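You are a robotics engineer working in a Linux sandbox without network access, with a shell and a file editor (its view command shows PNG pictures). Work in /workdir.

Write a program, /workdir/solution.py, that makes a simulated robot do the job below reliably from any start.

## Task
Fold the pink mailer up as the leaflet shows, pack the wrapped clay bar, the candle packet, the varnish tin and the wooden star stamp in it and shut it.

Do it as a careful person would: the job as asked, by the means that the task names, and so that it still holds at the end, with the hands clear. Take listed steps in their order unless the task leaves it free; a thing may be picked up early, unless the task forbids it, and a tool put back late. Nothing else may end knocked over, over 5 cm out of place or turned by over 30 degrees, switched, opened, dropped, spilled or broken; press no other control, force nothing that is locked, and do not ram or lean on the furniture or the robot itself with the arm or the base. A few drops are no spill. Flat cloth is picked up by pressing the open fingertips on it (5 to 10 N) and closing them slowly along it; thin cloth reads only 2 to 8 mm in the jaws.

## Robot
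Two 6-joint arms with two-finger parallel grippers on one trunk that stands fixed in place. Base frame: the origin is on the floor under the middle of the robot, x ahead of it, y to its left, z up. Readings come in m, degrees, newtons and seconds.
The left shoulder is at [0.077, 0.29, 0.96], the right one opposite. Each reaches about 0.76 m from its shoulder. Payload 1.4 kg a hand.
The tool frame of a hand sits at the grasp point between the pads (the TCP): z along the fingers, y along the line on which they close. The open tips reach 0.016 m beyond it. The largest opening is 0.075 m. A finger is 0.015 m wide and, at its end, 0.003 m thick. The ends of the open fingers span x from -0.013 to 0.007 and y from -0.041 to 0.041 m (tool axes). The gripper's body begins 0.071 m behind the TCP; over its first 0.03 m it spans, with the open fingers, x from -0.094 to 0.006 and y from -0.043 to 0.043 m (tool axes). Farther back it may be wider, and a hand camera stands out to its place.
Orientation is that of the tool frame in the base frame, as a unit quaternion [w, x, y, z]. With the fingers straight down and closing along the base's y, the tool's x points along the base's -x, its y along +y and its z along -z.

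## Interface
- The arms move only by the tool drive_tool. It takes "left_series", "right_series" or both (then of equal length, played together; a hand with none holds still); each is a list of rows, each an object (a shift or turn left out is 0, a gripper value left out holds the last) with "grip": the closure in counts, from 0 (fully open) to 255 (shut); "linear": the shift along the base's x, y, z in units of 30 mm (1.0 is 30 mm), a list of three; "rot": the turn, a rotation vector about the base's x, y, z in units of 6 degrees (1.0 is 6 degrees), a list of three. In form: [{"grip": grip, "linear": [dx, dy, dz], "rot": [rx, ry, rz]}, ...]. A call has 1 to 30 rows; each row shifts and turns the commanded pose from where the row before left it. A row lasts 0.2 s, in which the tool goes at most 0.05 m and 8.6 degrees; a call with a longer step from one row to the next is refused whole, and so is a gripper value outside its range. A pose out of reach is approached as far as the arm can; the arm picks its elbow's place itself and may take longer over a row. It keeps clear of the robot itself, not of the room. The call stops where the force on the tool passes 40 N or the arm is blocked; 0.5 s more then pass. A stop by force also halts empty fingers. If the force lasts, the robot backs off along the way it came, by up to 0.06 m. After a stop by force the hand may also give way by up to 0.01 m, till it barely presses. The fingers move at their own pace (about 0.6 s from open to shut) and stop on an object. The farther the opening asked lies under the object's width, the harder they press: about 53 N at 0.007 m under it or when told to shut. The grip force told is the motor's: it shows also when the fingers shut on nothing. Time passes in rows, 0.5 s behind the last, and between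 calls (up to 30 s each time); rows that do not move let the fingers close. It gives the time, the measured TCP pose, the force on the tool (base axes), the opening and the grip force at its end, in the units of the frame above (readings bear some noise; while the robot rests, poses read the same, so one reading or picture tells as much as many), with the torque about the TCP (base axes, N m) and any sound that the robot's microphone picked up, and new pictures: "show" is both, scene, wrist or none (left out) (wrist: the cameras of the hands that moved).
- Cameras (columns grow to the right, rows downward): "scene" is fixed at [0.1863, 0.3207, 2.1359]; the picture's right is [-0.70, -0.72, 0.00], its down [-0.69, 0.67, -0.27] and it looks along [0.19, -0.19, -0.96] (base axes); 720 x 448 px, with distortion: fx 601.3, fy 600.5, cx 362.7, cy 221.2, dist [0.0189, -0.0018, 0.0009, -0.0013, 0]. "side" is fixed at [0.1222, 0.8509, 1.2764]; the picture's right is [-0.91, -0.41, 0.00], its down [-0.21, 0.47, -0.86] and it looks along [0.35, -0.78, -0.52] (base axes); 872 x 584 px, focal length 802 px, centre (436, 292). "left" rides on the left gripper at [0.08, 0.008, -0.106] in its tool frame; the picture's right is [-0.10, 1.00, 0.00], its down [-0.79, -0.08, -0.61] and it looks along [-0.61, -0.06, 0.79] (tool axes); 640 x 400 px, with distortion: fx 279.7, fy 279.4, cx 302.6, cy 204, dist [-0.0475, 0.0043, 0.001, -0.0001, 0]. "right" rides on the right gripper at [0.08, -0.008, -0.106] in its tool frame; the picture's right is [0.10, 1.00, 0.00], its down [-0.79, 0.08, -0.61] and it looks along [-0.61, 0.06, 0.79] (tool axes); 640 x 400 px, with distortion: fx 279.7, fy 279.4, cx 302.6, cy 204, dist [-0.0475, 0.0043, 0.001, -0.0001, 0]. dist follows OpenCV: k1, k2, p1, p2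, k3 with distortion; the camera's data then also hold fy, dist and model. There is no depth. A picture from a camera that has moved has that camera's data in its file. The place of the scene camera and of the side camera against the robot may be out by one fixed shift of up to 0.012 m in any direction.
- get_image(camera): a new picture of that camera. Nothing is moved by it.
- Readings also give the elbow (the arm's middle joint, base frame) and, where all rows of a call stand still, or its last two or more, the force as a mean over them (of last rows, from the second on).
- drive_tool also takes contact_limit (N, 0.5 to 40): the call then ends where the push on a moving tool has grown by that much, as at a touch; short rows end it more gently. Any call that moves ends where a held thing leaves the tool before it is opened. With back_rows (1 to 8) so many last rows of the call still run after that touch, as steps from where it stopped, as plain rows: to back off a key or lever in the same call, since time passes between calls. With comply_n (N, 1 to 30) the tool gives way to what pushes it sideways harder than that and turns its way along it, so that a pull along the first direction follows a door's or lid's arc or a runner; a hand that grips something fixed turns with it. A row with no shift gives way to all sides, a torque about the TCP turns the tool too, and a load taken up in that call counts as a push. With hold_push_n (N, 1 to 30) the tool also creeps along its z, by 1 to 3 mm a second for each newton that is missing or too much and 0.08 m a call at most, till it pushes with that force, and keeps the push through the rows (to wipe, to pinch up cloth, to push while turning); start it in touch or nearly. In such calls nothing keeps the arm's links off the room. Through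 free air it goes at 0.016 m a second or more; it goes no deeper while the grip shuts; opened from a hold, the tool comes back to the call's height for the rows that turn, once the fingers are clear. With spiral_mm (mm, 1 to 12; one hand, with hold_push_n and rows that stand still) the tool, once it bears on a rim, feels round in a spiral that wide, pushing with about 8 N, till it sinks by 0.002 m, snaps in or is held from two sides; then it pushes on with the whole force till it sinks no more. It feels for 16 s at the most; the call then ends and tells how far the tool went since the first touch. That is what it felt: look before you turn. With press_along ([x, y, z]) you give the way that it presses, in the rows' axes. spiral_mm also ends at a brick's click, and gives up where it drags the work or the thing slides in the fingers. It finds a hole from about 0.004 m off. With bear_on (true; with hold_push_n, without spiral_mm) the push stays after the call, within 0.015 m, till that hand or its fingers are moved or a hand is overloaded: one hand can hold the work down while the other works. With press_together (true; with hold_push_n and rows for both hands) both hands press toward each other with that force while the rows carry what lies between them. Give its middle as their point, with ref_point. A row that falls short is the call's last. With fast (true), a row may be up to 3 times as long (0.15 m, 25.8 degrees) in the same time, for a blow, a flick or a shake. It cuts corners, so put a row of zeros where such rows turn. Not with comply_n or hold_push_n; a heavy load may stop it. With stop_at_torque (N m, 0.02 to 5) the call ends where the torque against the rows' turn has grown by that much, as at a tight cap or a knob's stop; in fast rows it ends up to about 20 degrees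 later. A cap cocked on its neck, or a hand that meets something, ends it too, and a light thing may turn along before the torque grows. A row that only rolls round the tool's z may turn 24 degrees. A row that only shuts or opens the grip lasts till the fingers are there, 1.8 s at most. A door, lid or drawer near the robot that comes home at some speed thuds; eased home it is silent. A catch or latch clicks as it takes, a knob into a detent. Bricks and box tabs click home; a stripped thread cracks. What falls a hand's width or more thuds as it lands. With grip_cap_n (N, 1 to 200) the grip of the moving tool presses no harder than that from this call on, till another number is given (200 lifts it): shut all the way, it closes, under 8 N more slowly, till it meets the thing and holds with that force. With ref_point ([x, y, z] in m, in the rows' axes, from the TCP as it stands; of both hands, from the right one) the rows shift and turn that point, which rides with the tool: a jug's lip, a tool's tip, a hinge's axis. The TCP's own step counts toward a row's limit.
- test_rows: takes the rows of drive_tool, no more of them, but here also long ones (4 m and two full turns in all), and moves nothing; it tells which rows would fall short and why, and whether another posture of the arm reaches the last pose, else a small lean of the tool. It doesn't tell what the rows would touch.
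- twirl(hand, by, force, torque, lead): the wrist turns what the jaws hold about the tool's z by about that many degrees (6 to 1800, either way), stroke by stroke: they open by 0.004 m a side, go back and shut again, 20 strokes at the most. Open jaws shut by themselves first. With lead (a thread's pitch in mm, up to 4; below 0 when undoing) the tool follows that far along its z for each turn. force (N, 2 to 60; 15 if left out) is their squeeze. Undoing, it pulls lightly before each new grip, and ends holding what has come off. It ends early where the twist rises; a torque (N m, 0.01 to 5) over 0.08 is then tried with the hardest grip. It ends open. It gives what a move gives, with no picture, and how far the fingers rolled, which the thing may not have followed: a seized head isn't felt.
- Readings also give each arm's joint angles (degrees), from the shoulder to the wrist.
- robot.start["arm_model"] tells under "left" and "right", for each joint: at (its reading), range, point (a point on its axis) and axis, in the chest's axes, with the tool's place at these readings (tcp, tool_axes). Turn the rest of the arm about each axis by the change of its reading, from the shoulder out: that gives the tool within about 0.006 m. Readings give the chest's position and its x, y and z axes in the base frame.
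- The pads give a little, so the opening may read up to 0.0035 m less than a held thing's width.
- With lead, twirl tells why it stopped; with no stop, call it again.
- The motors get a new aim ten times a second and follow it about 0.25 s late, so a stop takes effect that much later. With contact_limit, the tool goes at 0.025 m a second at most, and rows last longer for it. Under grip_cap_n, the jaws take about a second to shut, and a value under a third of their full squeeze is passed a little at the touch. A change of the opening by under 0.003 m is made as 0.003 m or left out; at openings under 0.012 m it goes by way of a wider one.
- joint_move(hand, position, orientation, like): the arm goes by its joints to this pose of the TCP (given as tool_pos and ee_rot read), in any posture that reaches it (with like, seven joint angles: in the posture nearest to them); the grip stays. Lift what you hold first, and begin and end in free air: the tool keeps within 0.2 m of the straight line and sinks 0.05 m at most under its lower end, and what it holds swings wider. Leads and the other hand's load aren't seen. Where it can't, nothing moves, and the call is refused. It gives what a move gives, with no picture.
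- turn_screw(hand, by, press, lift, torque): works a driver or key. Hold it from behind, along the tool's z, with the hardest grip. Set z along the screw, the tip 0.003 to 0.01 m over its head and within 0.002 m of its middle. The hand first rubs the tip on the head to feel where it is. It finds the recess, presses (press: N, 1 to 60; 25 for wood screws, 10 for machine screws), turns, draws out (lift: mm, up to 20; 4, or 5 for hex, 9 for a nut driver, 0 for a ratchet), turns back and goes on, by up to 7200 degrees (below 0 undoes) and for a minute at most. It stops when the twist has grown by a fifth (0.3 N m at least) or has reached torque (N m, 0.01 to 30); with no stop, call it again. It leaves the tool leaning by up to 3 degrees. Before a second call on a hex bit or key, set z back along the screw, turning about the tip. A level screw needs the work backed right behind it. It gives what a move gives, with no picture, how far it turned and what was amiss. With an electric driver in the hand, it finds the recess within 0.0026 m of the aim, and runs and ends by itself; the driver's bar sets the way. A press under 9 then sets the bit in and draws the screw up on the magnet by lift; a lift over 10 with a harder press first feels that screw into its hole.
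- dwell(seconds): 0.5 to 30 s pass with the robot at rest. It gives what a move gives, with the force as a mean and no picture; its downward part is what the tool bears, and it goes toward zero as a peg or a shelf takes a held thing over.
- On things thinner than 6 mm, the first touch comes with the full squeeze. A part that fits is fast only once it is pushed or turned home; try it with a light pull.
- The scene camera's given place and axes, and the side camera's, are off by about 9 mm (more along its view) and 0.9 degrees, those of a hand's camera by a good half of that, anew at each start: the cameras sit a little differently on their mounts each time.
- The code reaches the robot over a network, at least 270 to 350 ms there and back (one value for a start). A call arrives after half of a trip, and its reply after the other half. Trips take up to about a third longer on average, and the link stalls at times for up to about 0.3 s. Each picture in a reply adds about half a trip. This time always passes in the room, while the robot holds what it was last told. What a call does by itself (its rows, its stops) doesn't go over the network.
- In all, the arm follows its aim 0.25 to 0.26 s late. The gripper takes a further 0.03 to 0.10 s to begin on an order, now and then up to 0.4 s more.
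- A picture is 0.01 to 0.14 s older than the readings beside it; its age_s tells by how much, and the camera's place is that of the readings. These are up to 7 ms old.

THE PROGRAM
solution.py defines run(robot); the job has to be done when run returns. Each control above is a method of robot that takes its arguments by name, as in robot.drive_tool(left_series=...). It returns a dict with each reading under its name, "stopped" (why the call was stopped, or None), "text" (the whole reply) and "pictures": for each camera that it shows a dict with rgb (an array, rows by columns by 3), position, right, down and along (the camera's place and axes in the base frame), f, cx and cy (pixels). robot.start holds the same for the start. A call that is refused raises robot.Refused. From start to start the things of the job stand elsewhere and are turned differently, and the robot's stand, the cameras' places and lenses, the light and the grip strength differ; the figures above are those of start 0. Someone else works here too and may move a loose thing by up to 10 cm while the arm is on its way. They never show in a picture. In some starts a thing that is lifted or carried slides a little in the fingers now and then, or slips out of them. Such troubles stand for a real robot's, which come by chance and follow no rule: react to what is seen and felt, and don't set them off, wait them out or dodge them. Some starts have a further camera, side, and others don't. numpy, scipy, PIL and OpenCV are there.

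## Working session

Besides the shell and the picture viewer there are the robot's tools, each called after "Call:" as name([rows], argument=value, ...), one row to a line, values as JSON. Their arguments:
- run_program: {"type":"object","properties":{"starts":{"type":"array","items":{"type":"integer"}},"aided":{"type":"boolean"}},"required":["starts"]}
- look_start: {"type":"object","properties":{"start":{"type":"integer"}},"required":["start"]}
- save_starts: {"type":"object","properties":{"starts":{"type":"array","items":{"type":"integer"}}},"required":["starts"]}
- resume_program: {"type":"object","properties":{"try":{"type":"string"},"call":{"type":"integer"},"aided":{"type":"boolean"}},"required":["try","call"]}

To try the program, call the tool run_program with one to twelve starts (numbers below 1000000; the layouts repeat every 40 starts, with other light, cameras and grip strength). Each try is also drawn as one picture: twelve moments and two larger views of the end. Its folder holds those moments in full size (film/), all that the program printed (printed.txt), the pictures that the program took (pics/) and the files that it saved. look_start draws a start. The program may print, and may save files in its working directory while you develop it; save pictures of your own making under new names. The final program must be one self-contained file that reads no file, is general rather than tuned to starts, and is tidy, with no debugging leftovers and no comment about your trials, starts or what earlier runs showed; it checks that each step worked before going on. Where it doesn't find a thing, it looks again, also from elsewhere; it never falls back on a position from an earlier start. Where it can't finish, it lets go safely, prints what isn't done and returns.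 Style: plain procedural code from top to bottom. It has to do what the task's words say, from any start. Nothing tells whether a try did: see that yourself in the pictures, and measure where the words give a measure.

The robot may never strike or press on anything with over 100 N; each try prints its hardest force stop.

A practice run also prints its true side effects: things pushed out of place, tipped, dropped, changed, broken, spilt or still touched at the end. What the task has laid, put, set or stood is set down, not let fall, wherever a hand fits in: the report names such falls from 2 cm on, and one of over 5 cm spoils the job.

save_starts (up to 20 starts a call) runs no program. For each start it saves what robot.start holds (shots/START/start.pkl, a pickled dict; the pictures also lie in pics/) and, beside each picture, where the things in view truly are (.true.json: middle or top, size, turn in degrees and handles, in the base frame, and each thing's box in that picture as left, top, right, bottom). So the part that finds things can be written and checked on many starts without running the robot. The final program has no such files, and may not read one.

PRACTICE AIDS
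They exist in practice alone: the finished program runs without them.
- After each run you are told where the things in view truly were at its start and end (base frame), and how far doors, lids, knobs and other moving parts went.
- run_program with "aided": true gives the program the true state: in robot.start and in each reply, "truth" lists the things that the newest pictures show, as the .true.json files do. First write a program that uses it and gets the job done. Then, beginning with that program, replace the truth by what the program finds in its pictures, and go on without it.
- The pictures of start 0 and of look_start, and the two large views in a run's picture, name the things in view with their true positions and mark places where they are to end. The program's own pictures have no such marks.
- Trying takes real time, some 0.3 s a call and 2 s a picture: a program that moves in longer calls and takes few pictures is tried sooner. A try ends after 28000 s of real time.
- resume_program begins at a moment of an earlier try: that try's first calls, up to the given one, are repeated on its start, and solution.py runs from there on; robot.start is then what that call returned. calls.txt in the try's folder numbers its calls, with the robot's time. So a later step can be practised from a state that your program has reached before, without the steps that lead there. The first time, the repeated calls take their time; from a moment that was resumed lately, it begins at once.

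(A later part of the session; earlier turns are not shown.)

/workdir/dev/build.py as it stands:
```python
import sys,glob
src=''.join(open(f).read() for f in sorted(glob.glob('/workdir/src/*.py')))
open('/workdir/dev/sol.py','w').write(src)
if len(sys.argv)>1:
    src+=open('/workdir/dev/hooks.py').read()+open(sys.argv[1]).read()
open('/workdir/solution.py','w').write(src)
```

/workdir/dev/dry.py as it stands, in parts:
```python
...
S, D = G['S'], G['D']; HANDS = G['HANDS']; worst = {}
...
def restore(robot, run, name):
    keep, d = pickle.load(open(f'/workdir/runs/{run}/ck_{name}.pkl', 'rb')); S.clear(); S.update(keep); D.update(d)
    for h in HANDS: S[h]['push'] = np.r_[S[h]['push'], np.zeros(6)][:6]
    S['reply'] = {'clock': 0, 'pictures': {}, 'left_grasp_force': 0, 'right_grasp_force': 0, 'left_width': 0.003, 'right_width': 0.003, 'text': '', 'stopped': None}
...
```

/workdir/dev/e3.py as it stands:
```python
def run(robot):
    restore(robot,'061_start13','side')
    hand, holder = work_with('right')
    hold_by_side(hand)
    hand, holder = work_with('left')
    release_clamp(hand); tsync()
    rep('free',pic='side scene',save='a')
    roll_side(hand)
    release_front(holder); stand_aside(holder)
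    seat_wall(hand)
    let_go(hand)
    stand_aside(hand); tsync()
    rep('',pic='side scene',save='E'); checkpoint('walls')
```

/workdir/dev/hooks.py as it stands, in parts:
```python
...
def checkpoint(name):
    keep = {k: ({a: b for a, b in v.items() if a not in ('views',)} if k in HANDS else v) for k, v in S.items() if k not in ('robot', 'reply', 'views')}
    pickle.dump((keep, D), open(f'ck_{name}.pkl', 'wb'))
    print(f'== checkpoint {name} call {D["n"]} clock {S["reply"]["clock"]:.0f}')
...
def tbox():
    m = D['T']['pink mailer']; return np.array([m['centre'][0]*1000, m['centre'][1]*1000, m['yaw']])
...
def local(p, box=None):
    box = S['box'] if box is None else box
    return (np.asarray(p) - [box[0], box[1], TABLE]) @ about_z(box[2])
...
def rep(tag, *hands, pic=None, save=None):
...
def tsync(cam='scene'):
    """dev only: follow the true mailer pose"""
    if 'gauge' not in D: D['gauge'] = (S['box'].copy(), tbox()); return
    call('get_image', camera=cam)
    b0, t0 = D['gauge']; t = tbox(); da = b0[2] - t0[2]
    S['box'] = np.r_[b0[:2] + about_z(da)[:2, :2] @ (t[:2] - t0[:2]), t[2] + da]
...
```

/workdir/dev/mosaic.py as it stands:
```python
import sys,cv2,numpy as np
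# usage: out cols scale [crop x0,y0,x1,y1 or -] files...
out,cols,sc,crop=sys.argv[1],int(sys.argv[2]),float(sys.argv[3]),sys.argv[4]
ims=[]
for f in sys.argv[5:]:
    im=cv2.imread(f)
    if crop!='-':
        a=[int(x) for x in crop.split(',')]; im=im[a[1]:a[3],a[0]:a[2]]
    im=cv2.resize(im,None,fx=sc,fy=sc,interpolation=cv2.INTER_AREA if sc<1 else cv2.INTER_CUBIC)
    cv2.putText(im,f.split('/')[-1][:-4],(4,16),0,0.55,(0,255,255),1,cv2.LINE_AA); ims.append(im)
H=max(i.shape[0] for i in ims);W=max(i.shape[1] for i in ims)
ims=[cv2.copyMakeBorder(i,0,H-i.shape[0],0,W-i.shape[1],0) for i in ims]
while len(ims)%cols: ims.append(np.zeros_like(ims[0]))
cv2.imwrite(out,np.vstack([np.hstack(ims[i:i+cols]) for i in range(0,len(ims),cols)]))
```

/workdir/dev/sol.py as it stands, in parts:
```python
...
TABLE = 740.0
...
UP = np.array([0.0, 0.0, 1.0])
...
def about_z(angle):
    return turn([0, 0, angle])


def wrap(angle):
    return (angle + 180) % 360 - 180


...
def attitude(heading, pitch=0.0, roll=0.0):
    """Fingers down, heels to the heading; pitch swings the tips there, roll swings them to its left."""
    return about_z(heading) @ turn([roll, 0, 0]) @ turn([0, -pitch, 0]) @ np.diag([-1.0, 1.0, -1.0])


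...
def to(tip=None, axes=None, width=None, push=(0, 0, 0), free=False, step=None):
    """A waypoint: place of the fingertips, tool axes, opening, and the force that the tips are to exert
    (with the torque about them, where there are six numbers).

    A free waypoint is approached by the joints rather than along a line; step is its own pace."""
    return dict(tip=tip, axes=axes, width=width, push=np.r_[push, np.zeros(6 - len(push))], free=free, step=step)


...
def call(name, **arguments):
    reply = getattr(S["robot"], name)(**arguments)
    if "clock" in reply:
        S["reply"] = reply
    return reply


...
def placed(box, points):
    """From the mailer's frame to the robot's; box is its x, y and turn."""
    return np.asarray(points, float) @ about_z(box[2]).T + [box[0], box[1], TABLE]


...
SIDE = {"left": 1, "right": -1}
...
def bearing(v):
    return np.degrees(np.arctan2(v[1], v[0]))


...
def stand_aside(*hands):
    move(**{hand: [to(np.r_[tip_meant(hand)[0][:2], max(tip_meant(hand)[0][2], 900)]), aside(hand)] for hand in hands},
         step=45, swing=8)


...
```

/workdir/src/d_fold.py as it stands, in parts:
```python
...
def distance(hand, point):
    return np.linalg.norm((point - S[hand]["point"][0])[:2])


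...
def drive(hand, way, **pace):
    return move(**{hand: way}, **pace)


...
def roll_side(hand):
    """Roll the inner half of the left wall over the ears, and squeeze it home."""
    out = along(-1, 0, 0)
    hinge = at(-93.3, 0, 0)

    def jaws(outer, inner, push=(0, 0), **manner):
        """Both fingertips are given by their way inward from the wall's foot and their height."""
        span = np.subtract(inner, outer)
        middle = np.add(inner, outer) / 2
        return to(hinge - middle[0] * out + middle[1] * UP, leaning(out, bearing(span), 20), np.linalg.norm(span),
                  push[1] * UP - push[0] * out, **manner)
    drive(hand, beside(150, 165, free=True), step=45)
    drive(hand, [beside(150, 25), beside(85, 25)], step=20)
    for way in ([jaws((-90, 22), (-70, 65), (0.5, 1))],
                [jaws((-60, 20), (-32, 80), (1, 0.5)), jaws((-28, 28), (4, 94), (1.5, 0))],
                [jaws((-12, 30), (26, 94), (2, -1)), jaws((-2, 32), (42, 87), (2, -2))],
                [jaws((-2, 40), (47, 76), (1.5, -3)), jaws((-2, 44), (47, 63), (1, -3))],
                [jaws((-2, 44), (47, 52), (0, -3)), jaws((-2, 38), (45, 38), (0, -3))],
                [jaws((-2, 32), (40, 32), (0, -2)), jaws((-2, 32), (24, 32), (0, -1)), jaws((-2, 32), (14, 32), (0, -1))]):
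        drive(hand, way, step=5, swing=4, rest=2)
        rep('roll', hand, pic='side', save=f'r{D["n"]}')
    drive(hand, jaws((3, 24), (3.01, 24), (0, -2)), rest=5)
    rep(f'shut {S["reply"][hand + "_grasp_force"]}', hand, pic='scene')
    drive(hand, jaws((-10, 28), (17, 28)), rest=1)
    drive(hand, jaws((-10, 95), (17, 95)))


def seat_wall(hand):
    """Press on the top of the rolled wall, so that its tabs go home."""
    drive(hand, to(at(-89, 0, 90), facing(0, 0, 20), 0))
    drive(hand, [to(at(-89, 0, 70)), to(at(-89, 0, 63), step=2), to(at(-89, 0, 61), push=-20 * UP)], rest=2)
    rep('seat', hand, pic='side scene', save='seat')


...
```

```bash
cd /workdir; cat runs/062*/out.txt | sed -E 's/ R\[[^]]*\]//g; s/ +/ /g' | cut -c1-260
```

```text
[282] free | M[449. 16. -84.] z2 t0 RT=91 RI=89 RO=90 RFE=90 RBE=90 F=88 B=88 LID=-35
[286] roll |l [-173.9 -0.2 46.5] e[-0.6 -0.1 3.1] F[1 2 2] w47 | M[449. 16. -84.] z2 t0 RT=91 RI=89 RO=90 RFE=90 LI=1 RBE=90 LT=1 LO=48 LFE=91 LBE=85
[288] roll |l [-107.1 0.2 63.3] e[-1.8 0.3 2.4] F[ 4 2 -1] w73 | M[449. 16. -84.] z2 t0 RT=91 RI=89 RO=90 LT=6 RFE=90 LI=4 RBE=90 LO=90 LFE=91 LBE=90
[290] roll |l [-76.1 2. 60.8] e[-2.8 2.1 1.4] F[ 5 1 -5] w73 | M[449. 16. -84.] z1 t0 LT=46 RT=91 RI=89 RO=90 LI=12 LO=90 LFE=91 LBE=90 F=88
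[292] roll |l [-72.1 1.1 49.4] e[-1.3 1.2 -4.1] F[ 3 1 -9] w53 | M[449. 15. -84.] z1 t0 LT=85 RT=91 RI=89 RO=90 LI=10 RFE=90 LO=90 LFE=91 LBE=90 F=88
[294] roll |l [-72.3 1.5 36.1] e[-0.5 1.6 -1.8] F[ 1 -2 0] w47 | M[449. 15. -84.] z1 t0 LI=24 RT=91 RI=89 RO=90 LT=100 LO=90 RFE=90 LFE=91 LBE=90 F=88
[296] roll |l [-86.9 2.2 34.7] e[0.5 2.3 2.8] F[0 0 0] w17 | M[449. 15. -84.] z1 t0 LT=86 RT=91 RI=89 RO=90 LI=78 LO=89 RFE=90 LFE=90 LBE=90 F=88
[298] shut 49.5 |l [-88.7 1.7 34. ] e[ 1.7 1.8 10.1] F[ 1 2 -11] w13 | M[449. 15. -84.] z1 t0 LT=73 RT=91 RI=89 RO=90 LI=99 LO=90 RFE=90 LFE=90 LBE=90 F=88
[308] seat |l [-93.9 -1.2 60.1] e[-4.8 -1.1 -0.9] F[ 1 0 -18] w0 | M[449. 15. -84.] z1 t0 LI=63 LT=57 LFE=90 LO=50 LBE=87 F=88 B=88 LID=-35 RT=90
[313] | M[449. 15. -84.] z1 t0 LT=55 LI=52
== checkpoint walls call 313 clock 560
```

```bash
cd /workdir
python3 - <<'E'
s=open('src/d_fold.py').read()
s=s.replace("[jaws((-2, 32), (40, 32), (0, -2)), jaws((-2, 32), (24, 32), (0, -1)), jaws((-2, 32), (14, 32), (0, -1))]):",
"[jaws((-2, 24), (39, 24), (0, -2)), jaws((-2, 17), (30, 17), (0, -2)), jaws((-2, 13), (24, 13), (0, -2))]):")
s=s.replace("drive(hand, jaws((3, 24), (3.01, 24), (0, -2)), rest=5)","drive(hand, jaws((3, 13), (3.01, 13), (0, -2)), rest=5)")
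s=s.replace("drive(hand, jaws((-10, 28), (17, 28)), rest=1)","drive(hand, jaws((-10, 16), (17, 16)), rest=1)\n    rep('open', hand, pic='scene')")
s=s.replace("""        drive(hand, way, step=5, swing=4, rest=2)
        rep('roll', hand, pic='side', save=f'r{D["n"]}')""","""        drive(hand, way, step=5, swing=4, rest=2)
    rep('roll', hand, pic='scene')""")
open('src/d_fold.py','w').write(s)
E
export OMP_NUM_THREADS=1 OPENBLAS_NUM_THREADS=1; python3 dev/build.py dev/e3.py; python3 dev/dry.py
```

```text
rows 203
```

Call:
resume_program(try="061_start13", call=273, aided=true)

```text
start 13: the program ran to its end; ended at 560 s after 36 calls; force stops 0; side effects: none; picture: runs/063_start13/film.png
truly, at the start (base frame, m): pink mailer middle [0.466, -0.103, 0.741], turned -84.0 degrees; wrapped clay bar middle [0.591, 0.197, 0.749], turned 14.0 degrees; pink mailer inside top [0.47, -0.103, 0.743], turned -84.0 degrees; candle packet middle [0.428, 0.214, 0.749], turned 76.0 degrees; varnish tin middle [0.506, -0.365, 0.749], turned 58.0 degrees; wooden star stamp middle [0.551, -0.446, 0.749], turned -12.0 degrees; pink mailer right front ear middle [0.393, -0.226, 0.741], turned to -0.0 degrees (shut 90.0, open 0.0); pink mailer front wall middle [0.381, -0.112, 0.741], turned to 0.0 degrees (shut 90.0, open 0.0); pink mailer right outer wall middle [0.478, -0.225, 0.741], turned to -0.0 degrees (shut 90.0, open 0.0); pink mailer right wall top middle [0.482, -0.258, 0.741], turned to 0.0 degrees (shut 90.0, open 0.0); pink mailer right inner wall middle [0.485, -0.29, 0.741], turned to 0.0 degrees (shut 90.0, open 0.0); pink mailer left front ear middle [0.37, 0.003, 0.741], turned to -0.0 degrees (shut 90.0, open 0.0); pink mailer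 right back ear middle [0.562, -0.209, 0.741], turned to 0.0 degrees (shut 90.0, open 0.0); pink mailer left wall top middle [0.45, 0.052, 0.741], turned to 0.0 degrees (shut 90.0, open 0.0); pink mailer left outer wall middle [0.454, 0.019, 0.741], turned to -0.0 degrees (shut 90.0, open 0.0); pink mailer left inner wall middle [0.447, 0.084, 0.741], turned to 0.0 degrees (shut 90.0, open 0.0)
truly, at the end (base frame, m): pink mailer middle [0.45, 0.014, 0.741], turned -85.0 degrees; wrapped clay bar middle [0.586, 0.223, 0.749], turned -13.0 degrees; pink mailer inside top [0.454, 0.014, 0.743], turned -85.0 degrees; candle packet middle [0.483, 0.25, 0.749], turned 118.0 degrees; varnish tin middle [0.506, -0.365, 0.749], turned 58.0 degrees; wooden star stamp middle [0.551, -0.446, 0.749], turned -12.0 degrees; roller hand crank middle [0.544, 0.638, 0.761], turned -82.0 degrees; pink mailer left wall top middle [0.438, 0.142, 0.791], turned to 54.1 degrees (shut 90.0, open 0.0)
truly, parts that move: pink mailer right front ear turns from 90 (shut) to 0 (open) degrees: -0 at the start, -0 to 89.8 on the way, 89.5 at the end; pink mailer front wall turns from 90 (shut) to 0 (open) degrees: 0 at the start, 0 to 88.2 on the way, 88.2 at the end; pink mailer right outer wall turns from 90 (shut) to 0 (open) degrees: -0 at the start, -0 to 90.3 on the way, 89.5 at the end; pink mailer right wall top turns from 90 (shut) to 0 (open) degrees: 0 at the start, 0 to 91.5 on the way, 90.2 at the end; pink mailer right inner wall turns from 90 (shut) to 0 (open) degrees: 0 at the start, 0 to 89.4 on the way, 89.1 at the end; pink mailer left front ear turns from 90 (shut) to 0 (open) degrees: -0 at the start, -0 to 91.3 on the way, 89.6 at the end; pink mailer right back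 ear turns from 90 (shut) to 0 (open) degrees: 0 at the start, 0 to 89.8 on the way, 89.5 at the end; pink mailer left wall top turns from 90 (shut) to 0 (open) degrees: 0 at the start, 0 to 99.4 on the way, 54.1 at the end
```

```bash
cd /workdir; cat runs/063*/out.txt | sed -E 's/ R\[[^]]*\]//g; s/ +/ /g' | cut -c1-260
```

```text
[282] free | M[449. 16. -84.] z1 t0 RT=91 RI=89 RO=90 RFE=90 RBE=90 F=88 B=88 LID=-35
[291] roll |l [-82.7 0.2 10. ] e[-0.3 0.3 -3. ] F[ 1 0 -5] w26 | M[449. 15. -84.] z1 t0 LI=77 LO=89 RT=91 RI=89 RO=90 RFE=90 LFE=89 LBE=89 LT=87 RBE=90
[293] shut 54.3 |l [-89.5 1.5 9.9] e[ 0.8 1.6 -3. ] F[0 0 0] w8 | M[449. 14. -84.] z1 t0 LO=90 LI=112 RT=91 RI=89 RO=90 RFE=90 LFE=90 LBE=90 LT=68 RBE=90
[295] open |l [-87.8 0.3 14.1] e[ 2.1 0.4 -1.8] F[-1 -1 6] w27 | M[449. 14. -84.] z1 t0 LO=89 LI=96 RT=91 RI=89 RO=90 LFE=89 RFE=90 LT=72 LBE=89 RBE=90
[304] seat |l [-94.3 -2.7 58.8] e[-5.2 -2.6 -2.2] F[ 1 0 -18] w0 | M[450. 14. -85.] z1 t0 LI=66 LT=54 LFE=89 LO=51 LBE=86 F=88 B=88 LID=-35 RT=90
[309] | M[450. 14. -85.] z1 t0 LT=54
== checkpoint walls call 309 clock 558
```

```bash
cd /workdir
python3 - <<'E'
s=open('src/d_fold.py').read()
s=s.replace("jaws((-2, 17), (30, 17), (0, -2)), jaws((-2, 13), (24, 13), (0, -2))]):","jaws((-2, 19), (30, 19), (0, -1)), jaws((-2, 18), (22, 18), (0, -1))]):")
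i=s.index("    drive(hand, jaws((3, 13), (3.01, 13), (0, -2)), rest=5)"); j=s.index("def seat_wall")
s=s[:i]+'''    drive(hand, jaws((3, 18), (3.01, 18)), rest=4)
    rep(f'shut {S["reply"][hand + "_grasp_force"]}', hand, pic='scene')
    checkpoint('shut')
    for cap in (15, 8, 5):
        drive(hand, to(width=0), rest=6, grip_cap_n=cap)
        rep(f'cap {S["reply"][hand + "_grasp_force"]}', hand, pic='scene')
    drive(hand, to(width=0), rest=3, grip_cap_n=8)
    for z, f in ((15, 6), (12, 10), (9, 12)):
        drive(hand, jaws((3, z), (3.01, z), (0, -f)), step=2, rest=2)
        rep(f'slide {S["reply"][hand + "_grasp_force"]}', hand, pic='scene')
    drive(hand, jaws((3, 12), (3.01, 12)))
    drive(hand, jaws((-10, 14), (17, 14)), rest=1, grip_cap_n=200)
    rep('open', hand, pic='scene')
    drive(hand, jaws((-10, 95), (17, 95)))


'''+s[j:]
open('src/d_fold.py','w').write(s)
E
export OMP_NUM_THREADS=1 OPENBLAS_NUM_THREADS=1; python3 dev/build.py dev/e3.py; python3 dev/dry.py
```

```text
rows 241
```

Call:
resume_program(try="061_start13", call=273, aided=true)

```text
start 13: the program ran to its end; ended at 577 s after 50 calls; force stops 0; side effects: none; picture: runs/064_start13/film.png
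truly, at the start (base frame, m): pink mailer middle [0.466, -0.103, 0.741], turned -84.0 degrees; wrapped clay bar middle [0.591, 0.197, 0.749], turned 14.0 degrees; pink mailer inside top [0.47, -0.103, 0.743], turned -84.0 degrees; candle packet middle [0.428, 0.214, 0.749], turned 76.0 degrees; varnish tin middle [0.506, -0.365, 0.749], turned 58.0 degrees; wooden star stamp middle [0.551, -0.446, 0.749], turned -12.0 degrees; pink mailer right front ear middle [0.393, -0.226, 0.741], turned to -0.0 degrees (shut 90.0, open 0.0); pink mailer front wall middle [0.381, -0.112, 0.741], turned to 0.0 degrees (shut 90.0, open 0.0); pink mailer right outer wall middle [0.478, -0.225, 0.741], turned to -0.0 degrees (shut 90.0, open 0.0); pink mailer right wall top middle [0.482, -0.258, 0.741], turned to 0.0 degrees (shut 90.0, open 0.0); pink mailer right inner wall middle [0.485, -0.29, 0.741], turned to 0.0 degrees (shut 90.0, open 0.0); pink mailer left front ear middle [0.37, 0.003, 0.741], turned to -0.0 degrees (shut 90.0, open 0.0); pink mailer right back ear middle [0.562, -0.209, 0.741], turned to 0.0 degrees (shut 90.0, open 0.0); pink mailer left wall top middle [0.45, 0.052, 0.741], turned to 0.0 degrees (shut 90.0, open 0.0); pink mailer left outer wall middle [0.454, 0.019, 0.741], turned to -0.0 degrees (shut 90.0, open 0.0); pink mailer left inner wall middle [0.447, 0.084, 0.741], turned to 0.0 degrees (shut 90.0, open 0.0)
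truly, at the end (base frame, m): pink mailer middle [0.45, 0.015, 0.741], turned -84.0 degrees; wrapped clay bar middle [0.586, 0.223, 0.749], turned -13.0 degrees; pink mailer inside top [0.454, 0.015, 0.743], turned -84.0 degrees; candle packet middle [0.483, 0.25, 0.749], turned 118.0 degrees; varnish tin middle [0.506, -0.365, 0.749], turned 58.0 degrees; wooden star stamp middle [0.551, -0.446, 0.749], turned -12.0 degrees; roller hand crank middle [0.544, 0.638, 0.761], turned -82.0 degrees
truly, parts that move: pink mailer right front ear turns from 90 (shut) to 0 (open) degrees: -0 at the start, -0 to 89.9 on the way, 89.5 at the end; pink mailer front wall turns from 90 (shut) to 0 (open) degrees: 0 at the start, 0 to 89.3 on the way, 89.3 at the end; pink mailer right outer wall turns from 90 (shut) to 0 (open) degrees: -0 at the start, -0 to 90.4 on the way, 89.5 at the end; pink mailer right wall top turns from 90 (shut) to 0 (open) degrees: 0 at the start, 0 to 91.5 on the way, 90.2 at the end; pink mailer right inner wall turns from 90 (shut) to 0 (open) degrees: 0 at the start, 0 to 89.5 on the way, 89.1 at the end; pink mailer left front ear turns from 90 (shut) to 0 (open) degrees: -0 at the start, -0 to 91.4 on the way, 89.5 at the end; pink mailer right back ear turns from 90 (shut) to 0 (open) degrees: 0 at the start, 0 to 89.9 on the way, 89.5 at the end; pink mailer left wall top turns from 90 (shut) to 0 (open) degrees: 0 at the start, 0 to 99.5 on the way, 88.6 at the end
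```

```bash
cd /workdir; cat runs/064*/out.txt | sed -E 's/ R\[[^]]*\]//g; s/ +/ /g; s/ (RT|RI|RO|RFE|RBE|LFE|LBE)=[0-9]+//g' | cut -c1-260
```

```text
[282] free | M[449. 16. -84.] z2 t0 F=88 B=88 LID=-35
[291] roll |l [-84. 3. 24.8] e[-0.6 3.1 6.9] F[ 1 1 -4] w23 | M[449. 15. -84.] z1 t0 LI=60 LO=90 LT=98
[293] shut 53.7 |l [-89.9 2.9 26.8] e[0.4 3. 8.8] F[ 1 1 -3] w8 | M[450. 15. -84.] z1 t0 LI=111 LO=90 LT=69
== checkpoint shut call 293 clock 530
[295] cap 18.3 |l [-89.8 2.9 26.8] e[0.7 3.1 8.9] F[ 1 0 -3] w9 | M[450. 15. -84.] z1 t0 LI=111 LO=90 LT=69
[297] cap 6.1 |l [-89.8 3.2 26.8] e[0.7 3.5 9. ] F[ 1 0 -3] w9 | M[450. 15. -84.] z1 t0 LI=111 LO=90 LT=69
[299] cap 6.9 |l [-89.8 2.7 26.5] e[0.8 3.1 8.7] F[ 1 0 -3] w9 | M[450. 15. -84.] z1 t0 LI=111 LO=90 LT=69
 ! 301 drive_tool heard: click, click
[302] slide 9.1 |l [-90.7 2.2 21.6] e[-0.3 2.3 6.7] F[ 1 1 -14] w10 | M[449. 15. -85.] z1 t0 LI=99 LO=90 LT=81
[304] slide 8.9 |l [-90.6 3. 11.9] e[-0.2 3.1 -0.1] F[ 1 0 -15] w10 | M[450. 15. -85.] z1 t0 LO=90 LI=98 LT=82
[306] slide 8.6 |l [-91.1 2.6 4.4] e[-0.7 2.7 -4.6] F[ 0 -1 -14] w10 | M[450. 15. -85.] z1 t0 LO=90 LI=98 LT=83
[309] open |l [-91.1 0.8 13.7] e[-1.3 0.9 -0.3] F[ 0 -1 5] w27 | M[449. 15. -84.] z2 t0 LO=90 LI=97 LT=82
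[318] seat |l [-93.1 -1.3 59.6] e[-4. -1.2 -1.4] F[ 0 0 -19] w0 | M[450. 15. -84.] z1 t0 LT=90 LO=90 LI=91 F=89 B=89 LID=-35
[323] | M[450. 15. -84.] z1 t0 
== checkpoint walls call 323 clock 575
```

```bash
cd /workdir
cat > dev/t14.py <<'E'
import json,glob,numpy as np
rows=[]
for s in range(40):
    T={}
    for f in glob.glob(f'/workdir/shots/{s}/**/*.true.json',recursive=True):
        j=json.load(open(f)); j=j if isinstance(j,list) else j.get('things',j)
        for t in j: T[t['name']]=t
    o=f'{s:2d} '
    m=T['pink mailer']; o+=f"M({m['centre'][0]*1000:.0f},{m['centre'][1]*1000:.0f},{m['yaw']:.0f}) "
    for n in ('wrapped clay bar','candle packet','varnish tin','wooden star stamp'):
        if n in T:
            c=np.array(T[n]['centre'][:2])*1000; d=min(np.linalg.norm(c-[80,300]),np.linalg.norm(c-[80,-300]))
            o+=f"({c[0]:.0f},{c[1]:.0f}|{d:.0f}) "
        else: o+='- '
    print(o)
print([ (n,t.get('size')) for n,t in T.items() if 'mailer' not in n])
E
python3 dev/t14.py
```

```text
 0 M(428,15,-51) (538,466|487) (451,301|371) (582,-219|508) (405,-340|327) 
 1 M(382,-31,-111) (300,255|225) (470,270|391) (443,-276|364) (429,-359|354) 
 2 M(474,39,-58) (413,441|362) (723,311|643) (378,-139|339) (470,-213|400) 
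 3 M(378,-62,-104) (477,336|399) (522,149|467) (474,-356|398) (252,-297|172) 
 4 M(410,-37,63) (353,265|275) (610,219|536) (341,-347|265) (435,-264|357) 
 5 M(372,-114,-120) (301,110|291) (467,191|402) (392,-406|330) (334,-505|326) 
 6 M(388,-106,23) (363,335|285) (545,309|465) (278,-306|198) (548,-264|469) 
 7 M(463,-25,-67) (423,234|349) (564,243|487) (596,-267|517) (538,-339|460) 
 8 M(372,-91,-84) (271,173|229) (559,143|504) (474,-372|401) (400,-418|341) 
 9 M(398,-99,-6) (494,312|414) (519,442|461) (360,-276|281) (628,-272|549) 
10 M(449,-16,117) (470,360|395) (382,271|303) (434,-398|367) (382,-253|306) 
11 M(493,-138,87) (379,175|324) (479,272|400) (663,-320|583) (607,-402|537) 
12 M(520,-119,159) (536,85|504) (701,26|679) (576,-467|523) (723,-440|658) 
13 M(466,-103,-84) (591,197|521) (428,214|358) (506,-365|431) (551,-446|493) 
14 M(384,127,-173) (264,260|188) (317,373|248) (326,-214|261) (247,-155|221) 
15 M(390,-274,24) (324,112|308) (575,46|556) (375,-479|345) (279,-484|271) 
16 M(418,-123,-82) (364,184|307) (508,237|433) (553,-482|507) (491,-378|418) 
17 M(313,-55,-79) (426,222|355) (516,188|450) (483,-236|408) (417,-368|344) 
18 M(329,-93,-121) (485,214|414) (334,141|300) (456,-411|392) (340,-361|267) 
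19 M(513,-39,123) (367,190|307) (564,179|499) (264,-389|204) (426,-320|347) 
20 M(416,-89,-99) (344,260|267) (558,123|510) (432,-368|359) (506,-332|427) 
21 M(429,80,106) (248,319|169) (344,371|273) (252,-403|200) (445,-278|366) 
22 M(428,29,-97) (529,364|454) (503,287|423) (566,-176|502) (494,-242|418) 
23 M(498,-72,0) (332,279|253) (566,349|488) (495,-440|438) (436,-322|357) 
24 M(294,-54,-72) (468,155|414) (313,243|240) (263,-362|193) (411,-451|364) 
25 M(369,-62,-17) (212,202|164) (290,377|224) (378,-442|330) (385,-265|307) 
26 M(386,-62,-104) (350,214|283) (539,119|493) (470,-339|392) (568,-314|488) 
27 M(395,-176,-56) (448,209|379) (365,207|300) (542,-438|482) (317,-490|304) 
28 M(454,-72,24) (645,224|570) (487,376|414) (592,-219|518) (470,-333|391) 
29 M(264,-199,-101) (417,64|411) (305,114|292) (458,-477|417) (351,-401|289) 
30 M(462,-69,147) (428,216|358) (339,200|278) (665,-344|587) (427,-480|391) 
31 M(474,-33,-122) (362,157|316) (522,235|447) (362,-322|283) (658,-295|578) 
32 M(361,-179,-6) (277,112|272) (369,177|314) (287,-373|219) (392,-370|320) 
33 M(293,-80,-114) (501,96|468) (234,137|224) (434,-481|398) (277,-452|249) 
34 M(398,-140,112) (228,63|279) (425,251|348) (399,-430|344) (258,-416|212) 
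35 M(473,-73,65) (616,271|537) (273,324|194) (298,-205|238) (523,-277|444) 
36 M(445,7,-113) (461,266|383) (573,275|494) (458,-342|380) (537,-373|463) 
37 M(352,40,-115) (574,283|494) (550,152|493) (555,-248|478) (378,-251|302) 
38 M(467,-57,180) (369,179|313) (451,111|416) (540,-389|469) (454,-382|383) 
39 M(428,-127,-116) (478,190|413) (674,135|616) (369,-522|364) (514,-424|451) 
[('wrapped clay bar', [0.062, 0.04, 0.018]), ('candle packet', [0.06, 0.03, 0.018]), ('varnish tin', [0.039, 0.039, 0.019]), ('wooden star stamp', [0.034, 0.034, 0.018]), ('roller hand crank', [0.073, 0.019, 0.043])]
```

```bash
cd /workdir; python3 - <<'E'
s=open('src/d_fold.py').read()
i=s.index("    drive(hand, jaws((3, 18), (3.01, 18)), rest=4)"); j=s.index("def seat_wall")
s=s[:i]+'''    drive(hand, jaws((3, 18), (3.01, 18)), rest=4)
    rep(f'shut {S["reply"][hand + "_grasp_force"]}', hand, pic='scene')
    drive(hand, to(width=0), rest=8, grip_cap_n=8)
    for z, f in ((15, 6), (12, 10)):
        drive(hand, jaws((3, z), (3.01, z), (0, -f)), step=2, rest=2)
        rep(f'slide {S["reply"][hand + "_grasp_force"]}', hand, pic='scene')
    drive(hand, jaws((3, 14), (3.01, 14)))
    drive(hand, jaws((-10, 14), (17, 14)), rest=1, grip_cap_n=200)
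    drive(hand, jaws((-10, 95), (17, 95)))


'''+s[j:]
open('src/d_fold.py','w').write(s)
E
cat > dev/e3.py <<'E'
def true_item(name):
    b0, t0 = D['gauge']; t = D['T'][name]; da = b0[2]-t0[2]
    c = np.array(t['centre'][:2])*1000
    return np.r_[b0[:2] + about_z(da)[:2,:2] @ (c - t0[:2]), TABLE], t['yaw']+da
def run(robot):
    restore(robot,'064_start13','walls')
    for name,hand,w,sym,spot in (('wrapped clay bar','left',40,180,(-47,4)),('candle packet','left',30,180,(2,4)),('varnish tin','right',39,1,(50,25)),('wooden star stamp','right',34,90,(50,-20))):
        call('get_image',camera='scene')
        c,yaw = true_item(name)
        b = bearing(c - S[hand]['point'][0])
        hd = b + ((yaw-b+sym/2)%sym - sym/2)
        pitch = 26 if distance(hand,c)>480 else 20
        ax = attitude(hd,pitch)
        print(name,c,yaw,hd,b)
        drive(hand, to(c+120*UP, ax, 75, free=True), step=45, swing=8)
        drive(hand, [to(c+40*UP), to(c+8*UP,step=8)], rest=2)
        drive(hand, to(width=0), rest=8, grip_cap_n=20)
        rep(f'grip {S["reply"][hand + "_grasp_force"]}',hand)
        drive(hand, to(c+100*UP),rest=1)
        rep('up',hand)
        p = placed(S['box'],[*spot,3]); ax = attitude(S['box'][2]+90,pitch)
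        drive(hand, [to(p+100*UP, ax), to(p+25*UP,step=15), to(p+8*UP, push=-2*UP, step=4)], rest=2)
        rep('down',hand)
        drive(hand, to(width=w+8), rest=3, grip_cap_n=200)
        drive(hand, to(p+110*UP), step=15)
        if name[0] in 'cw' and name[1]!='r': stand_aside(hand)
    tsync()
    for n in ('wrapped clay bar','candle packet','varnish tin','wooden star stamp'):
        t=D['T'][n]; print(n, local(np.array(t['centre'])*1000, tbox()), wrap(t['yaw']-tbox()[2]))
    rep('',pic='side scene',save='E'); checkpoint('packed')
E
export OMP_NUM_THREADS=1 OPENBLAS_NUM_THREADS=1; python3 dev/build.py dev/e3.py; python3 dev/dry.py
```

```text
rows 310
```

Call:
resume_program(try="064_start13", call=323, aided=true)

```text
start 13: the program ran to its end; ended at 672 s after 37 calls; force stops 0; side effects: none; picture: runs/065_start13/film.png
truly, at the start (base frame, m): pink mailer middle [0.466, -0.103, 0.741], turned -84.0 degrees; wrapped clay bar middle [0.591, 0.197, 0.749], turned 14.0 degrees; pink mailer inside top [0.47, -0.103, 0.743], turned -84.0 degrees; candle packet middle [0.428, 0.214, 0.749], turned 76.0 degrees; varnish tin middle [0.506, -0.365, 0.749], turned 58.0 degrees; wooden star stamp middle [0.551, -0.446, 0.749], turned -12.0 degrees; pink mailer right front ear middle [0.393, -0.226, 0.741], turned to -0.0 degrees (shut 90.0, open 0.0); pink mailer front wall middle [0.381, -0.112, 0.741], turned to 0.0 degrees (shut 90.0, open 0.0); pink mailer right outer wall middle [0.478, -0.225, 0.741], turned to -0.0 degrees (shut 90.0, open 0.0); pink mailer right wall top middle [0.482, -0.258, 0.741], turned to 0.0 degrees (shut 90.0, open 0.0); pink mailer right inner wall middle [0.485, -0.29, 0.741], turned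 to 0.0 degrees (shut 90.0, open 0.0); pink mailer left front ear middle [0.37, 0.003, 0.741], turned to -0.0 degrees (shut 90.0, open 0.0); pink mailer right back ear middle [0.562, -0.209, 0.741], turned to 0.0 degrees (shut 90.0, open 0.0); pink mailer left wall top middle [0.45, 0.052, 0.741], turned to 0.0 degrees (shut 90.0, open 0.0); pink mailer left outer wall middle [0.454, 0.019, 0.741], turned to -0.0 degrees (shut 90.0, open 0.0); pink mailer left inner wall middle [0.447, 0.084, 0.741], turned to 0.0 degrees (shut 90.0, open 0.0)
truly, at the end (base frame, m): pink mailer middle [0.446, -0.08, 0.741], turned -93.0 degrees; wrapped clay bar middle [0.442, 0.062, 0.749], turned 6.0 degrees; pink mailer inside top [0.45, -0.08, 0.743], turned -93.0 degrees; candle packet middle [0.459, 0.029, 0.755], turned 174.0 degrees; varnish tin middle [0.483, -0.034, 0.752], turned 69.0 degrees; wooden star stamp middle [0.431, -0.037, 0.752], turned 7.0 degrees; pink mailer right wall top middle [0.441, -0.17, 0.801], turned to 90.0 degrees (shut 90.0, open 0.0); pink mailer right front ear middle [0.409, -0.168, 0.77], turned to 89.5 degrees (shut 90.0, open 0.0); pink mailer right outer wall middle [0.441, -0.174, 0.771], turned to 89.5 degrees (shut 90.0, open 0.0); roller hand crank middle [0.544, 0.638, 0.761], turned -82.0 degrees; pink mailer right lid wing middle [0.533, -0.189, 0.844], turned to -1.5 degrees (shut 90.0, open 0.0); pink mailer right inner wall middle [0.441, -0.166, 0.772], turned to 89.3 degrees (shut 90.0, open 0.0); pink mailer right back ear middle [0.473, -0.172, 0.77], turned to 89.5 degrees (shut 90.0, open 0.0)
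truly, parts that move: pink mailer right front ear turns from 90 (shut) to 0 (open) degrees: -0 at the start, -0 to 89.9 on the way, 89.5 at the end; pink mailer front wall turns from 90 (shut) to 0 (open) degrees: 0 at the start, 0 to 89.5 on the way, 89.1 at the end; pink mailer right outer wall turns from 90 (shut) to 0 (open) degrees: -0 at the start, -0 to 90.4 on the way, 89.5 at the end; pink mailer right wall top turns from 90 (shut) to 0 (open) degrees: 0 at the start, 0 to 91.5 on the way, 90 at the end; pink mailer right inner wall turns from 90 (shut) to 0 (open) degrees: 0 at the start, 0 to 89.5 on the way, 89.3 at the end; pink mailer left front ear turns from 90 (shut) to 0 (open) degrees: -0 at the start, -0 to 91.4 on the way, 89.5 at the end; pink mailer right back ear turns from 90 (shut) to 0 (open) degrees: 0 at the start, 0 to 89.9 on the way, 89.5 at the end; pink mailer left wall top turns from 90 (shut) to 0 (open) degrees: 0 at the start, 0 to 99.5 on the way, 88.3 at the end
```

```bash
cd /workdir; cat runs/065*/out.txt | sed -E 's/ +/ /g; s/ (RT|RI|RO|RFE|RBE|LFE|LBE|LT|LI|LO)=[0-9]+//g' | cut -c1-260; python3 dev/mosaic.py tmp/m.png 2 1.0 150,60,720,448 runs/065_start13/E_side.png runs/065_start13/E_scene.png
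```

```text
wrapped clay bar [592.5 207.5 740. ] -14.712323624042824 -14.712323624042828 -9.857478986863615
[327] grip 0.0 |l [-192.4 157. 7.8] e[ 0.3 0.3 -0. ] F[ 0 2 -5] R[1 0 1] w42 | 
[328] up |l [-193.1 157.2 99.1] e[-0.4 0.3 -0.8] F[ 0 -1 4] R[ 0 1 -2] w39 | 
[329] down |l [-50. 1.6 11.3] e[-2.9 -2.3 0.4] F[ 1 1 -6] R[-1 -2 4] w39 | 
candle packet [490.3 237.6 740. ] 116.28767637595718 -63.71232362404283 -8.257690587490435
[335] grip 0.1 |l [-230.6 58.3 6.7] e[-0.3 1.2 -1.2] F[ 0 0 -4] R[ 0 -1 1] w42 | 
[336] up |l [-230.1 59.1 102.6] e[0.2 1.8 2.6] F[ 0 -1 4] R[ 0 0 -1] w30 | 
[337] down |l [ 3.9 9.2 64.8] e[ 2. 5.3 53.8] F[ 4 6 -24] R[-3 -7 23] w30 | 
varnish tin [ 495. -377.8 740. ] 56.287676375957176 -9.712323624042819 -10.150786497203962
[344] grip 0.0 |r [382. 15.8 6.9] e[-1.7 0.1 -1. ] F[ 1 2 -6] R[0 0 2] w42 | 
[345] up |r [383.3 18.9 100. ] e[-0.4 3.1 0. ] F[ 0 -2 5] R[ 0 0 -2] w38 | 
[346] down |r [51.2 22.5 14.1] e[ 1.1 -2.4 3.2] F[-1 3 -9] R[ 1 -2 7] w38 | 
wooden star stamp [ 537.5 -460.1 740. ] -13.712323624042824 -13.712323624042828 -18.547581289948855
[352] grip 0.1 |r [470. 49.8 6.5] e[ 1.1 -2.2 -1.4] F[ 0 2 -5] R[0 0 2] w42 | 
[353] up |r [471.5 53. 100.5] e[2.5 0.8 0.6] F[-1 -2 4] R[ 1 0 -2] w33 | 
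[354] down |r [ 50.8 -24.2 16.4] e[ 0.8 -4.1 5.5] F[ -2 4 -10] R[ 1 -2 8] w33 | 
wrapped clay bar [-141.6 -11.4 9. ] 99.0
candle packet [-109.5 7.3 15. ] -93.0
varnish tin [-47.9 34.5 12. ] 162.0
wooden star stamp [-42.2 -17.2 12. ] 100.0
[360] | M[446. -80. -93.] z1 t0 RW=-2
== checkpoint packed call 360 clock 670
```

View /workdir/tmp/m.png

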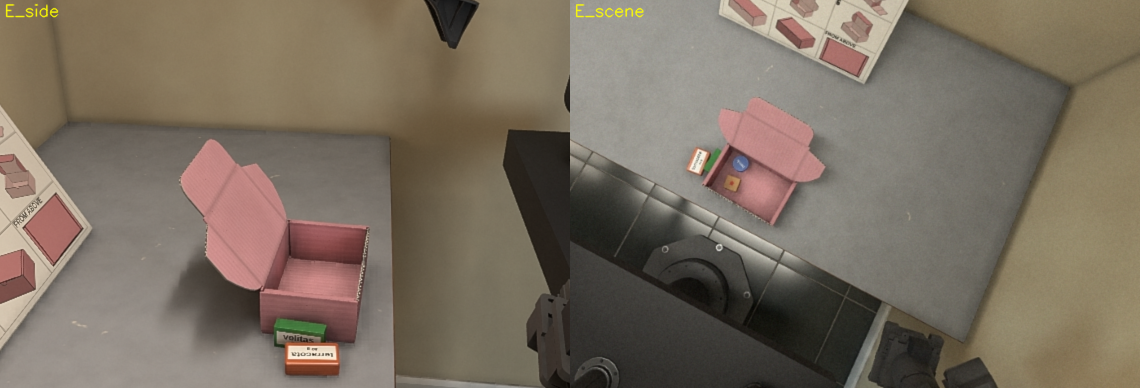

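```bash
cd /workdir
python3 - <<'E'
s=open('dev/e3.py').read()
s=s.replace("drive(hand, to(c+120*UP, ax, 75, free=True), step=45, swing=8)","drive(hand, [to(placed(S['box'],[-SIDE[hand]*230,-30,110]), attitude(0,20), free=True), to(c+110*UP, ax, w+22, free=True)], step=45, swing=8)")
s=s.replace("rest=8, grip_cap_n=20","rest=9, grip_cap_n=20")
s=s.replace("drive(hand, to(c+100*UP),rest=1)","drive(hand, to(c+45*UP),rest=1)")
s=s.replace("[to(p+100*UP, ax),","[to(placed(S['box'],[-SIDE[hand]*230,-5,50]), ax), to(placed(S['box'],[-SIDE[hand]*150,-5,88])), to(p+85*UP),")
open('dev/e3.py','w').write(s)
E
export OMP_NUM_THREADS=1 OPENBLAS_NUM_THREADS=1; python3 dev/build.py dev/e3.py; python3 dev/dry.py
```

```text
rows 330
```

Call:
resume_program(try="064_start13", call=323, aided=true)

```text
start 13: the program ran to its end; ended at 676 s after 38 calls; force stops 0; side effects: none; picture: runs/066_start13/film.png
truly, at the start (base frame, m): pink mailer middle [0.466, -0.103, 0.741], turned -84.0 degrees; wrapped clay bar middle [0.591, 0.197, 0.749], turned 14.0 degrees; pink mailer inside top [0.47, -0.103, 0.743], turned -84.0 degrees; candle packet middle [0.428, 0.214, 0.749], turned 76.0 degrees; varnish tin middle [0.506, -0.365, 0.749], turned 58.0 degrees; wooden star stamp middle [0.551, -0.446, 0.749], turned -12.0 degrees; pink mailer right front ear middle [0.393, -0.226, 0.741], turned to -0.0 degrees (shut 90.0, open 0.0); pink mailer front wall middle [0.381, -0.112, 0.741], turned to 0.0 degrees (shut 90.0, open 0.0); pink mailer right outer wall middle [0.478, -0.225, 0.741], turned to -0.0 degrees (shut 90.0, open 0.0); pink mailer right wall top middle [0.482, -0.258, 0.741], turned to 0.0 degrees (shut 90.0, open 0.0); pink mailer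 right inner wall middle [0.485, -0.29, 0.741], turned to 0.0 degrees (shut 90.0, open 0.0); pink mailer left front ear middle [0.37, 0.003, 0.741], turned to -0.0 degrees (shut 90.0, open 0.0); pink mailer right back ear middle [0.562, -0.209, 0.741], turned to 0.0 degrees (shut 90.0, open 0.0); pink mailer left wall top middle [0.45, 0.052, 0.741], turned to 0.0 degrees (shut 90.0, open 0.0); pink mailer left outer wall middle [0.454, 0.019, 0.741], turned to -0.0 degrees (shut 90.0, open 0.0); pink mailer left inner wall middle [0.447, 0.084, 0.741], turned to 0.0 degrees (shut 90.0, open 0.0)
truly, at the end (base frame, m): pink mailer middle [0.446, 0.008, 0.741], turned -85.0 degrees; wrapped clay bar middle [0.441, 0.057, 0.752], turned 5.0 degrees; pink mailer inside top [0.45, 0.009, 0.743], turned -85.0 degrees; candle packet middle [0.447, 0.014, 0.752], turned -166.0 degrees; varnish tin middle [0.48, -0.035, 0.752], turned 73.0 degrees; wooden star stamp middle [0.432, -0.039, 0.752], turned 6.0 degrees; roller hand crank middle [0.544, 0.638, 0.761], turned -82.0 degrees
truly, parts that move: pink mailer right front ear turns from 90 (shut) to 0 (open) degrees: -0 at the start, -0 to 89.5 on the way, 89.5 at the end; pink mailer front wall turns from 90 (shut) to 0 (open) degrees: 0 at the start, 0 to 89.4 on the way, 89.4 at the end; pink mailer right outer wall turns from 90 (shut) to 0 (open) degrees: -0 at the start, -0 to 89.5 on the way, 89.5 at the end; pink mailer right wall top turns from 90 (shut) to 0 (open) degrees: 0 at the start, 0 to 90.2 on the way, 90.2 at the end; pink mailer right inner wall turns from 90 (shut) to 0 (open) degrees: 0 at the start, 0 to 89.1 on the way, 89.1 at the end; pink mailer left front ear turns from 90 (shut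) to 0 (open) degrees: -0 at the start, -0 to -0 on the way, -0 at the end; pink mailer right back ear turns from 90 (shut) to 0 (open) degrees: 0 at the start, 0 to 89.5 on the way, 89.5 at the end; pink mailer left wall top turns from 90 (shut) to 0 (open) degrees: 0 at the start, 0 to 88.6 on the way, 88.6 at the end
```

```bash
cd /workdir; cat runs/066*/out.txt | sed -E 's/ +/ /g; s/ (RT|RI|RO|RFE|RBE|LFE|LBE|LT|LI|LO)=[0-9]+//g' | cut -c1-260; python3 dev/mosaic.py tmp/m.png 2 1.0 150,60,720,448 runs/066_start13/E_side.png runs/066_start13/E_scene.png
```

```text
wrapped clay bar [592.5 207.5 740. ] -14.712323624042824 -14.712323624042828 -9.857478986863615
[327] grip 16.2 |l [-191.7 157.8 9.1] e[1. 1.1 1.2] F[ 0 2 -6] R[0 0 3] w39 | 
[328] up |l [-192.1 156.9 42.8] e[ 0.6 -0. -2.1] F[-1 -3 7] R[ 1 0 -3] w39 | 
[329] down |l [-48.5 3.6 14.6] e[-1.4 -0.3 3.6] F[ 1 1 -7] R[ 0 -2 7] w39 | 
candle packet [490.3 237.6 740. ] 116.28767637595718 -63.71232362404283 -8.257690587490435
[335] grip 16.3 |l [-229.5 57.9 6.1] e[ 0.8 0.8 -1.8] F[ 0 0 -2] R[0 1 2] w30 | 
[336] up |l [-228.9 61.9 51.4] e[1.4 4.6 6.5] F[ 0 -1 3] R[ 0 0 -2] w30 | 
[338] down |l [-0.1 2.2 11.8] e[-2. -1.7 0.9] F[ 1 1 -7] R[0 0 5] w30 | 
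varnish tin [ 495. -377.8 740. ] 56.287676375957176 -9.712323624042819 -10.150786497203962
[345] grip 16.2 |r [383.8 15. 5.3] e[ 0.1 -0.7 -2.6] F[ 0 1 -5] R[0 0 3] w38 | 
[346] up |r [384.8 19. 48. ] e[1.1 3.1 3.1] F[ 0 -1 4] R[ 0 -1 -1] w38 | 
[347] down |r [48.4 24.4 10.9] e[-1.7 -0.5 -0.1] F[-1 2 -8] R[0 0 6] w38 | 
wooden star stamp [ 537.5 -460.1 740. ] -13.712323624042824 -13.712323624042828 -18.547581289948855
[353] grip 16.1 |r [468.8 51.2 5.8] e[-0.1 -0.9 -2. ] F[ 1 1 -4] R[1 0 2] w34 | 
[354] up |r [470.4 55.1 46.3] e[1.4 2.9 1.3] F[-1 -3 6] R[ 0 0 -2] w34 | 
[355] down |r [ 51.2 -24.5 12.1] e[ 1.1 -4.4 1.2] F[-1 3 -9] R[ 1 -2 6] w34 | 
wrapped clay bar [-49.2 -0.7 12. ] 90.0
candle packet [-5.9 1.5 12. ] -81.0
varnish tin [45.8 30.1 12. ] 158.0
wooden star stamp [ 45.6 -18. 12. ] 91.0
[361] | M[446. 8. -85.] z1 t0 
== checkpoint packed call 361 clock 674
```

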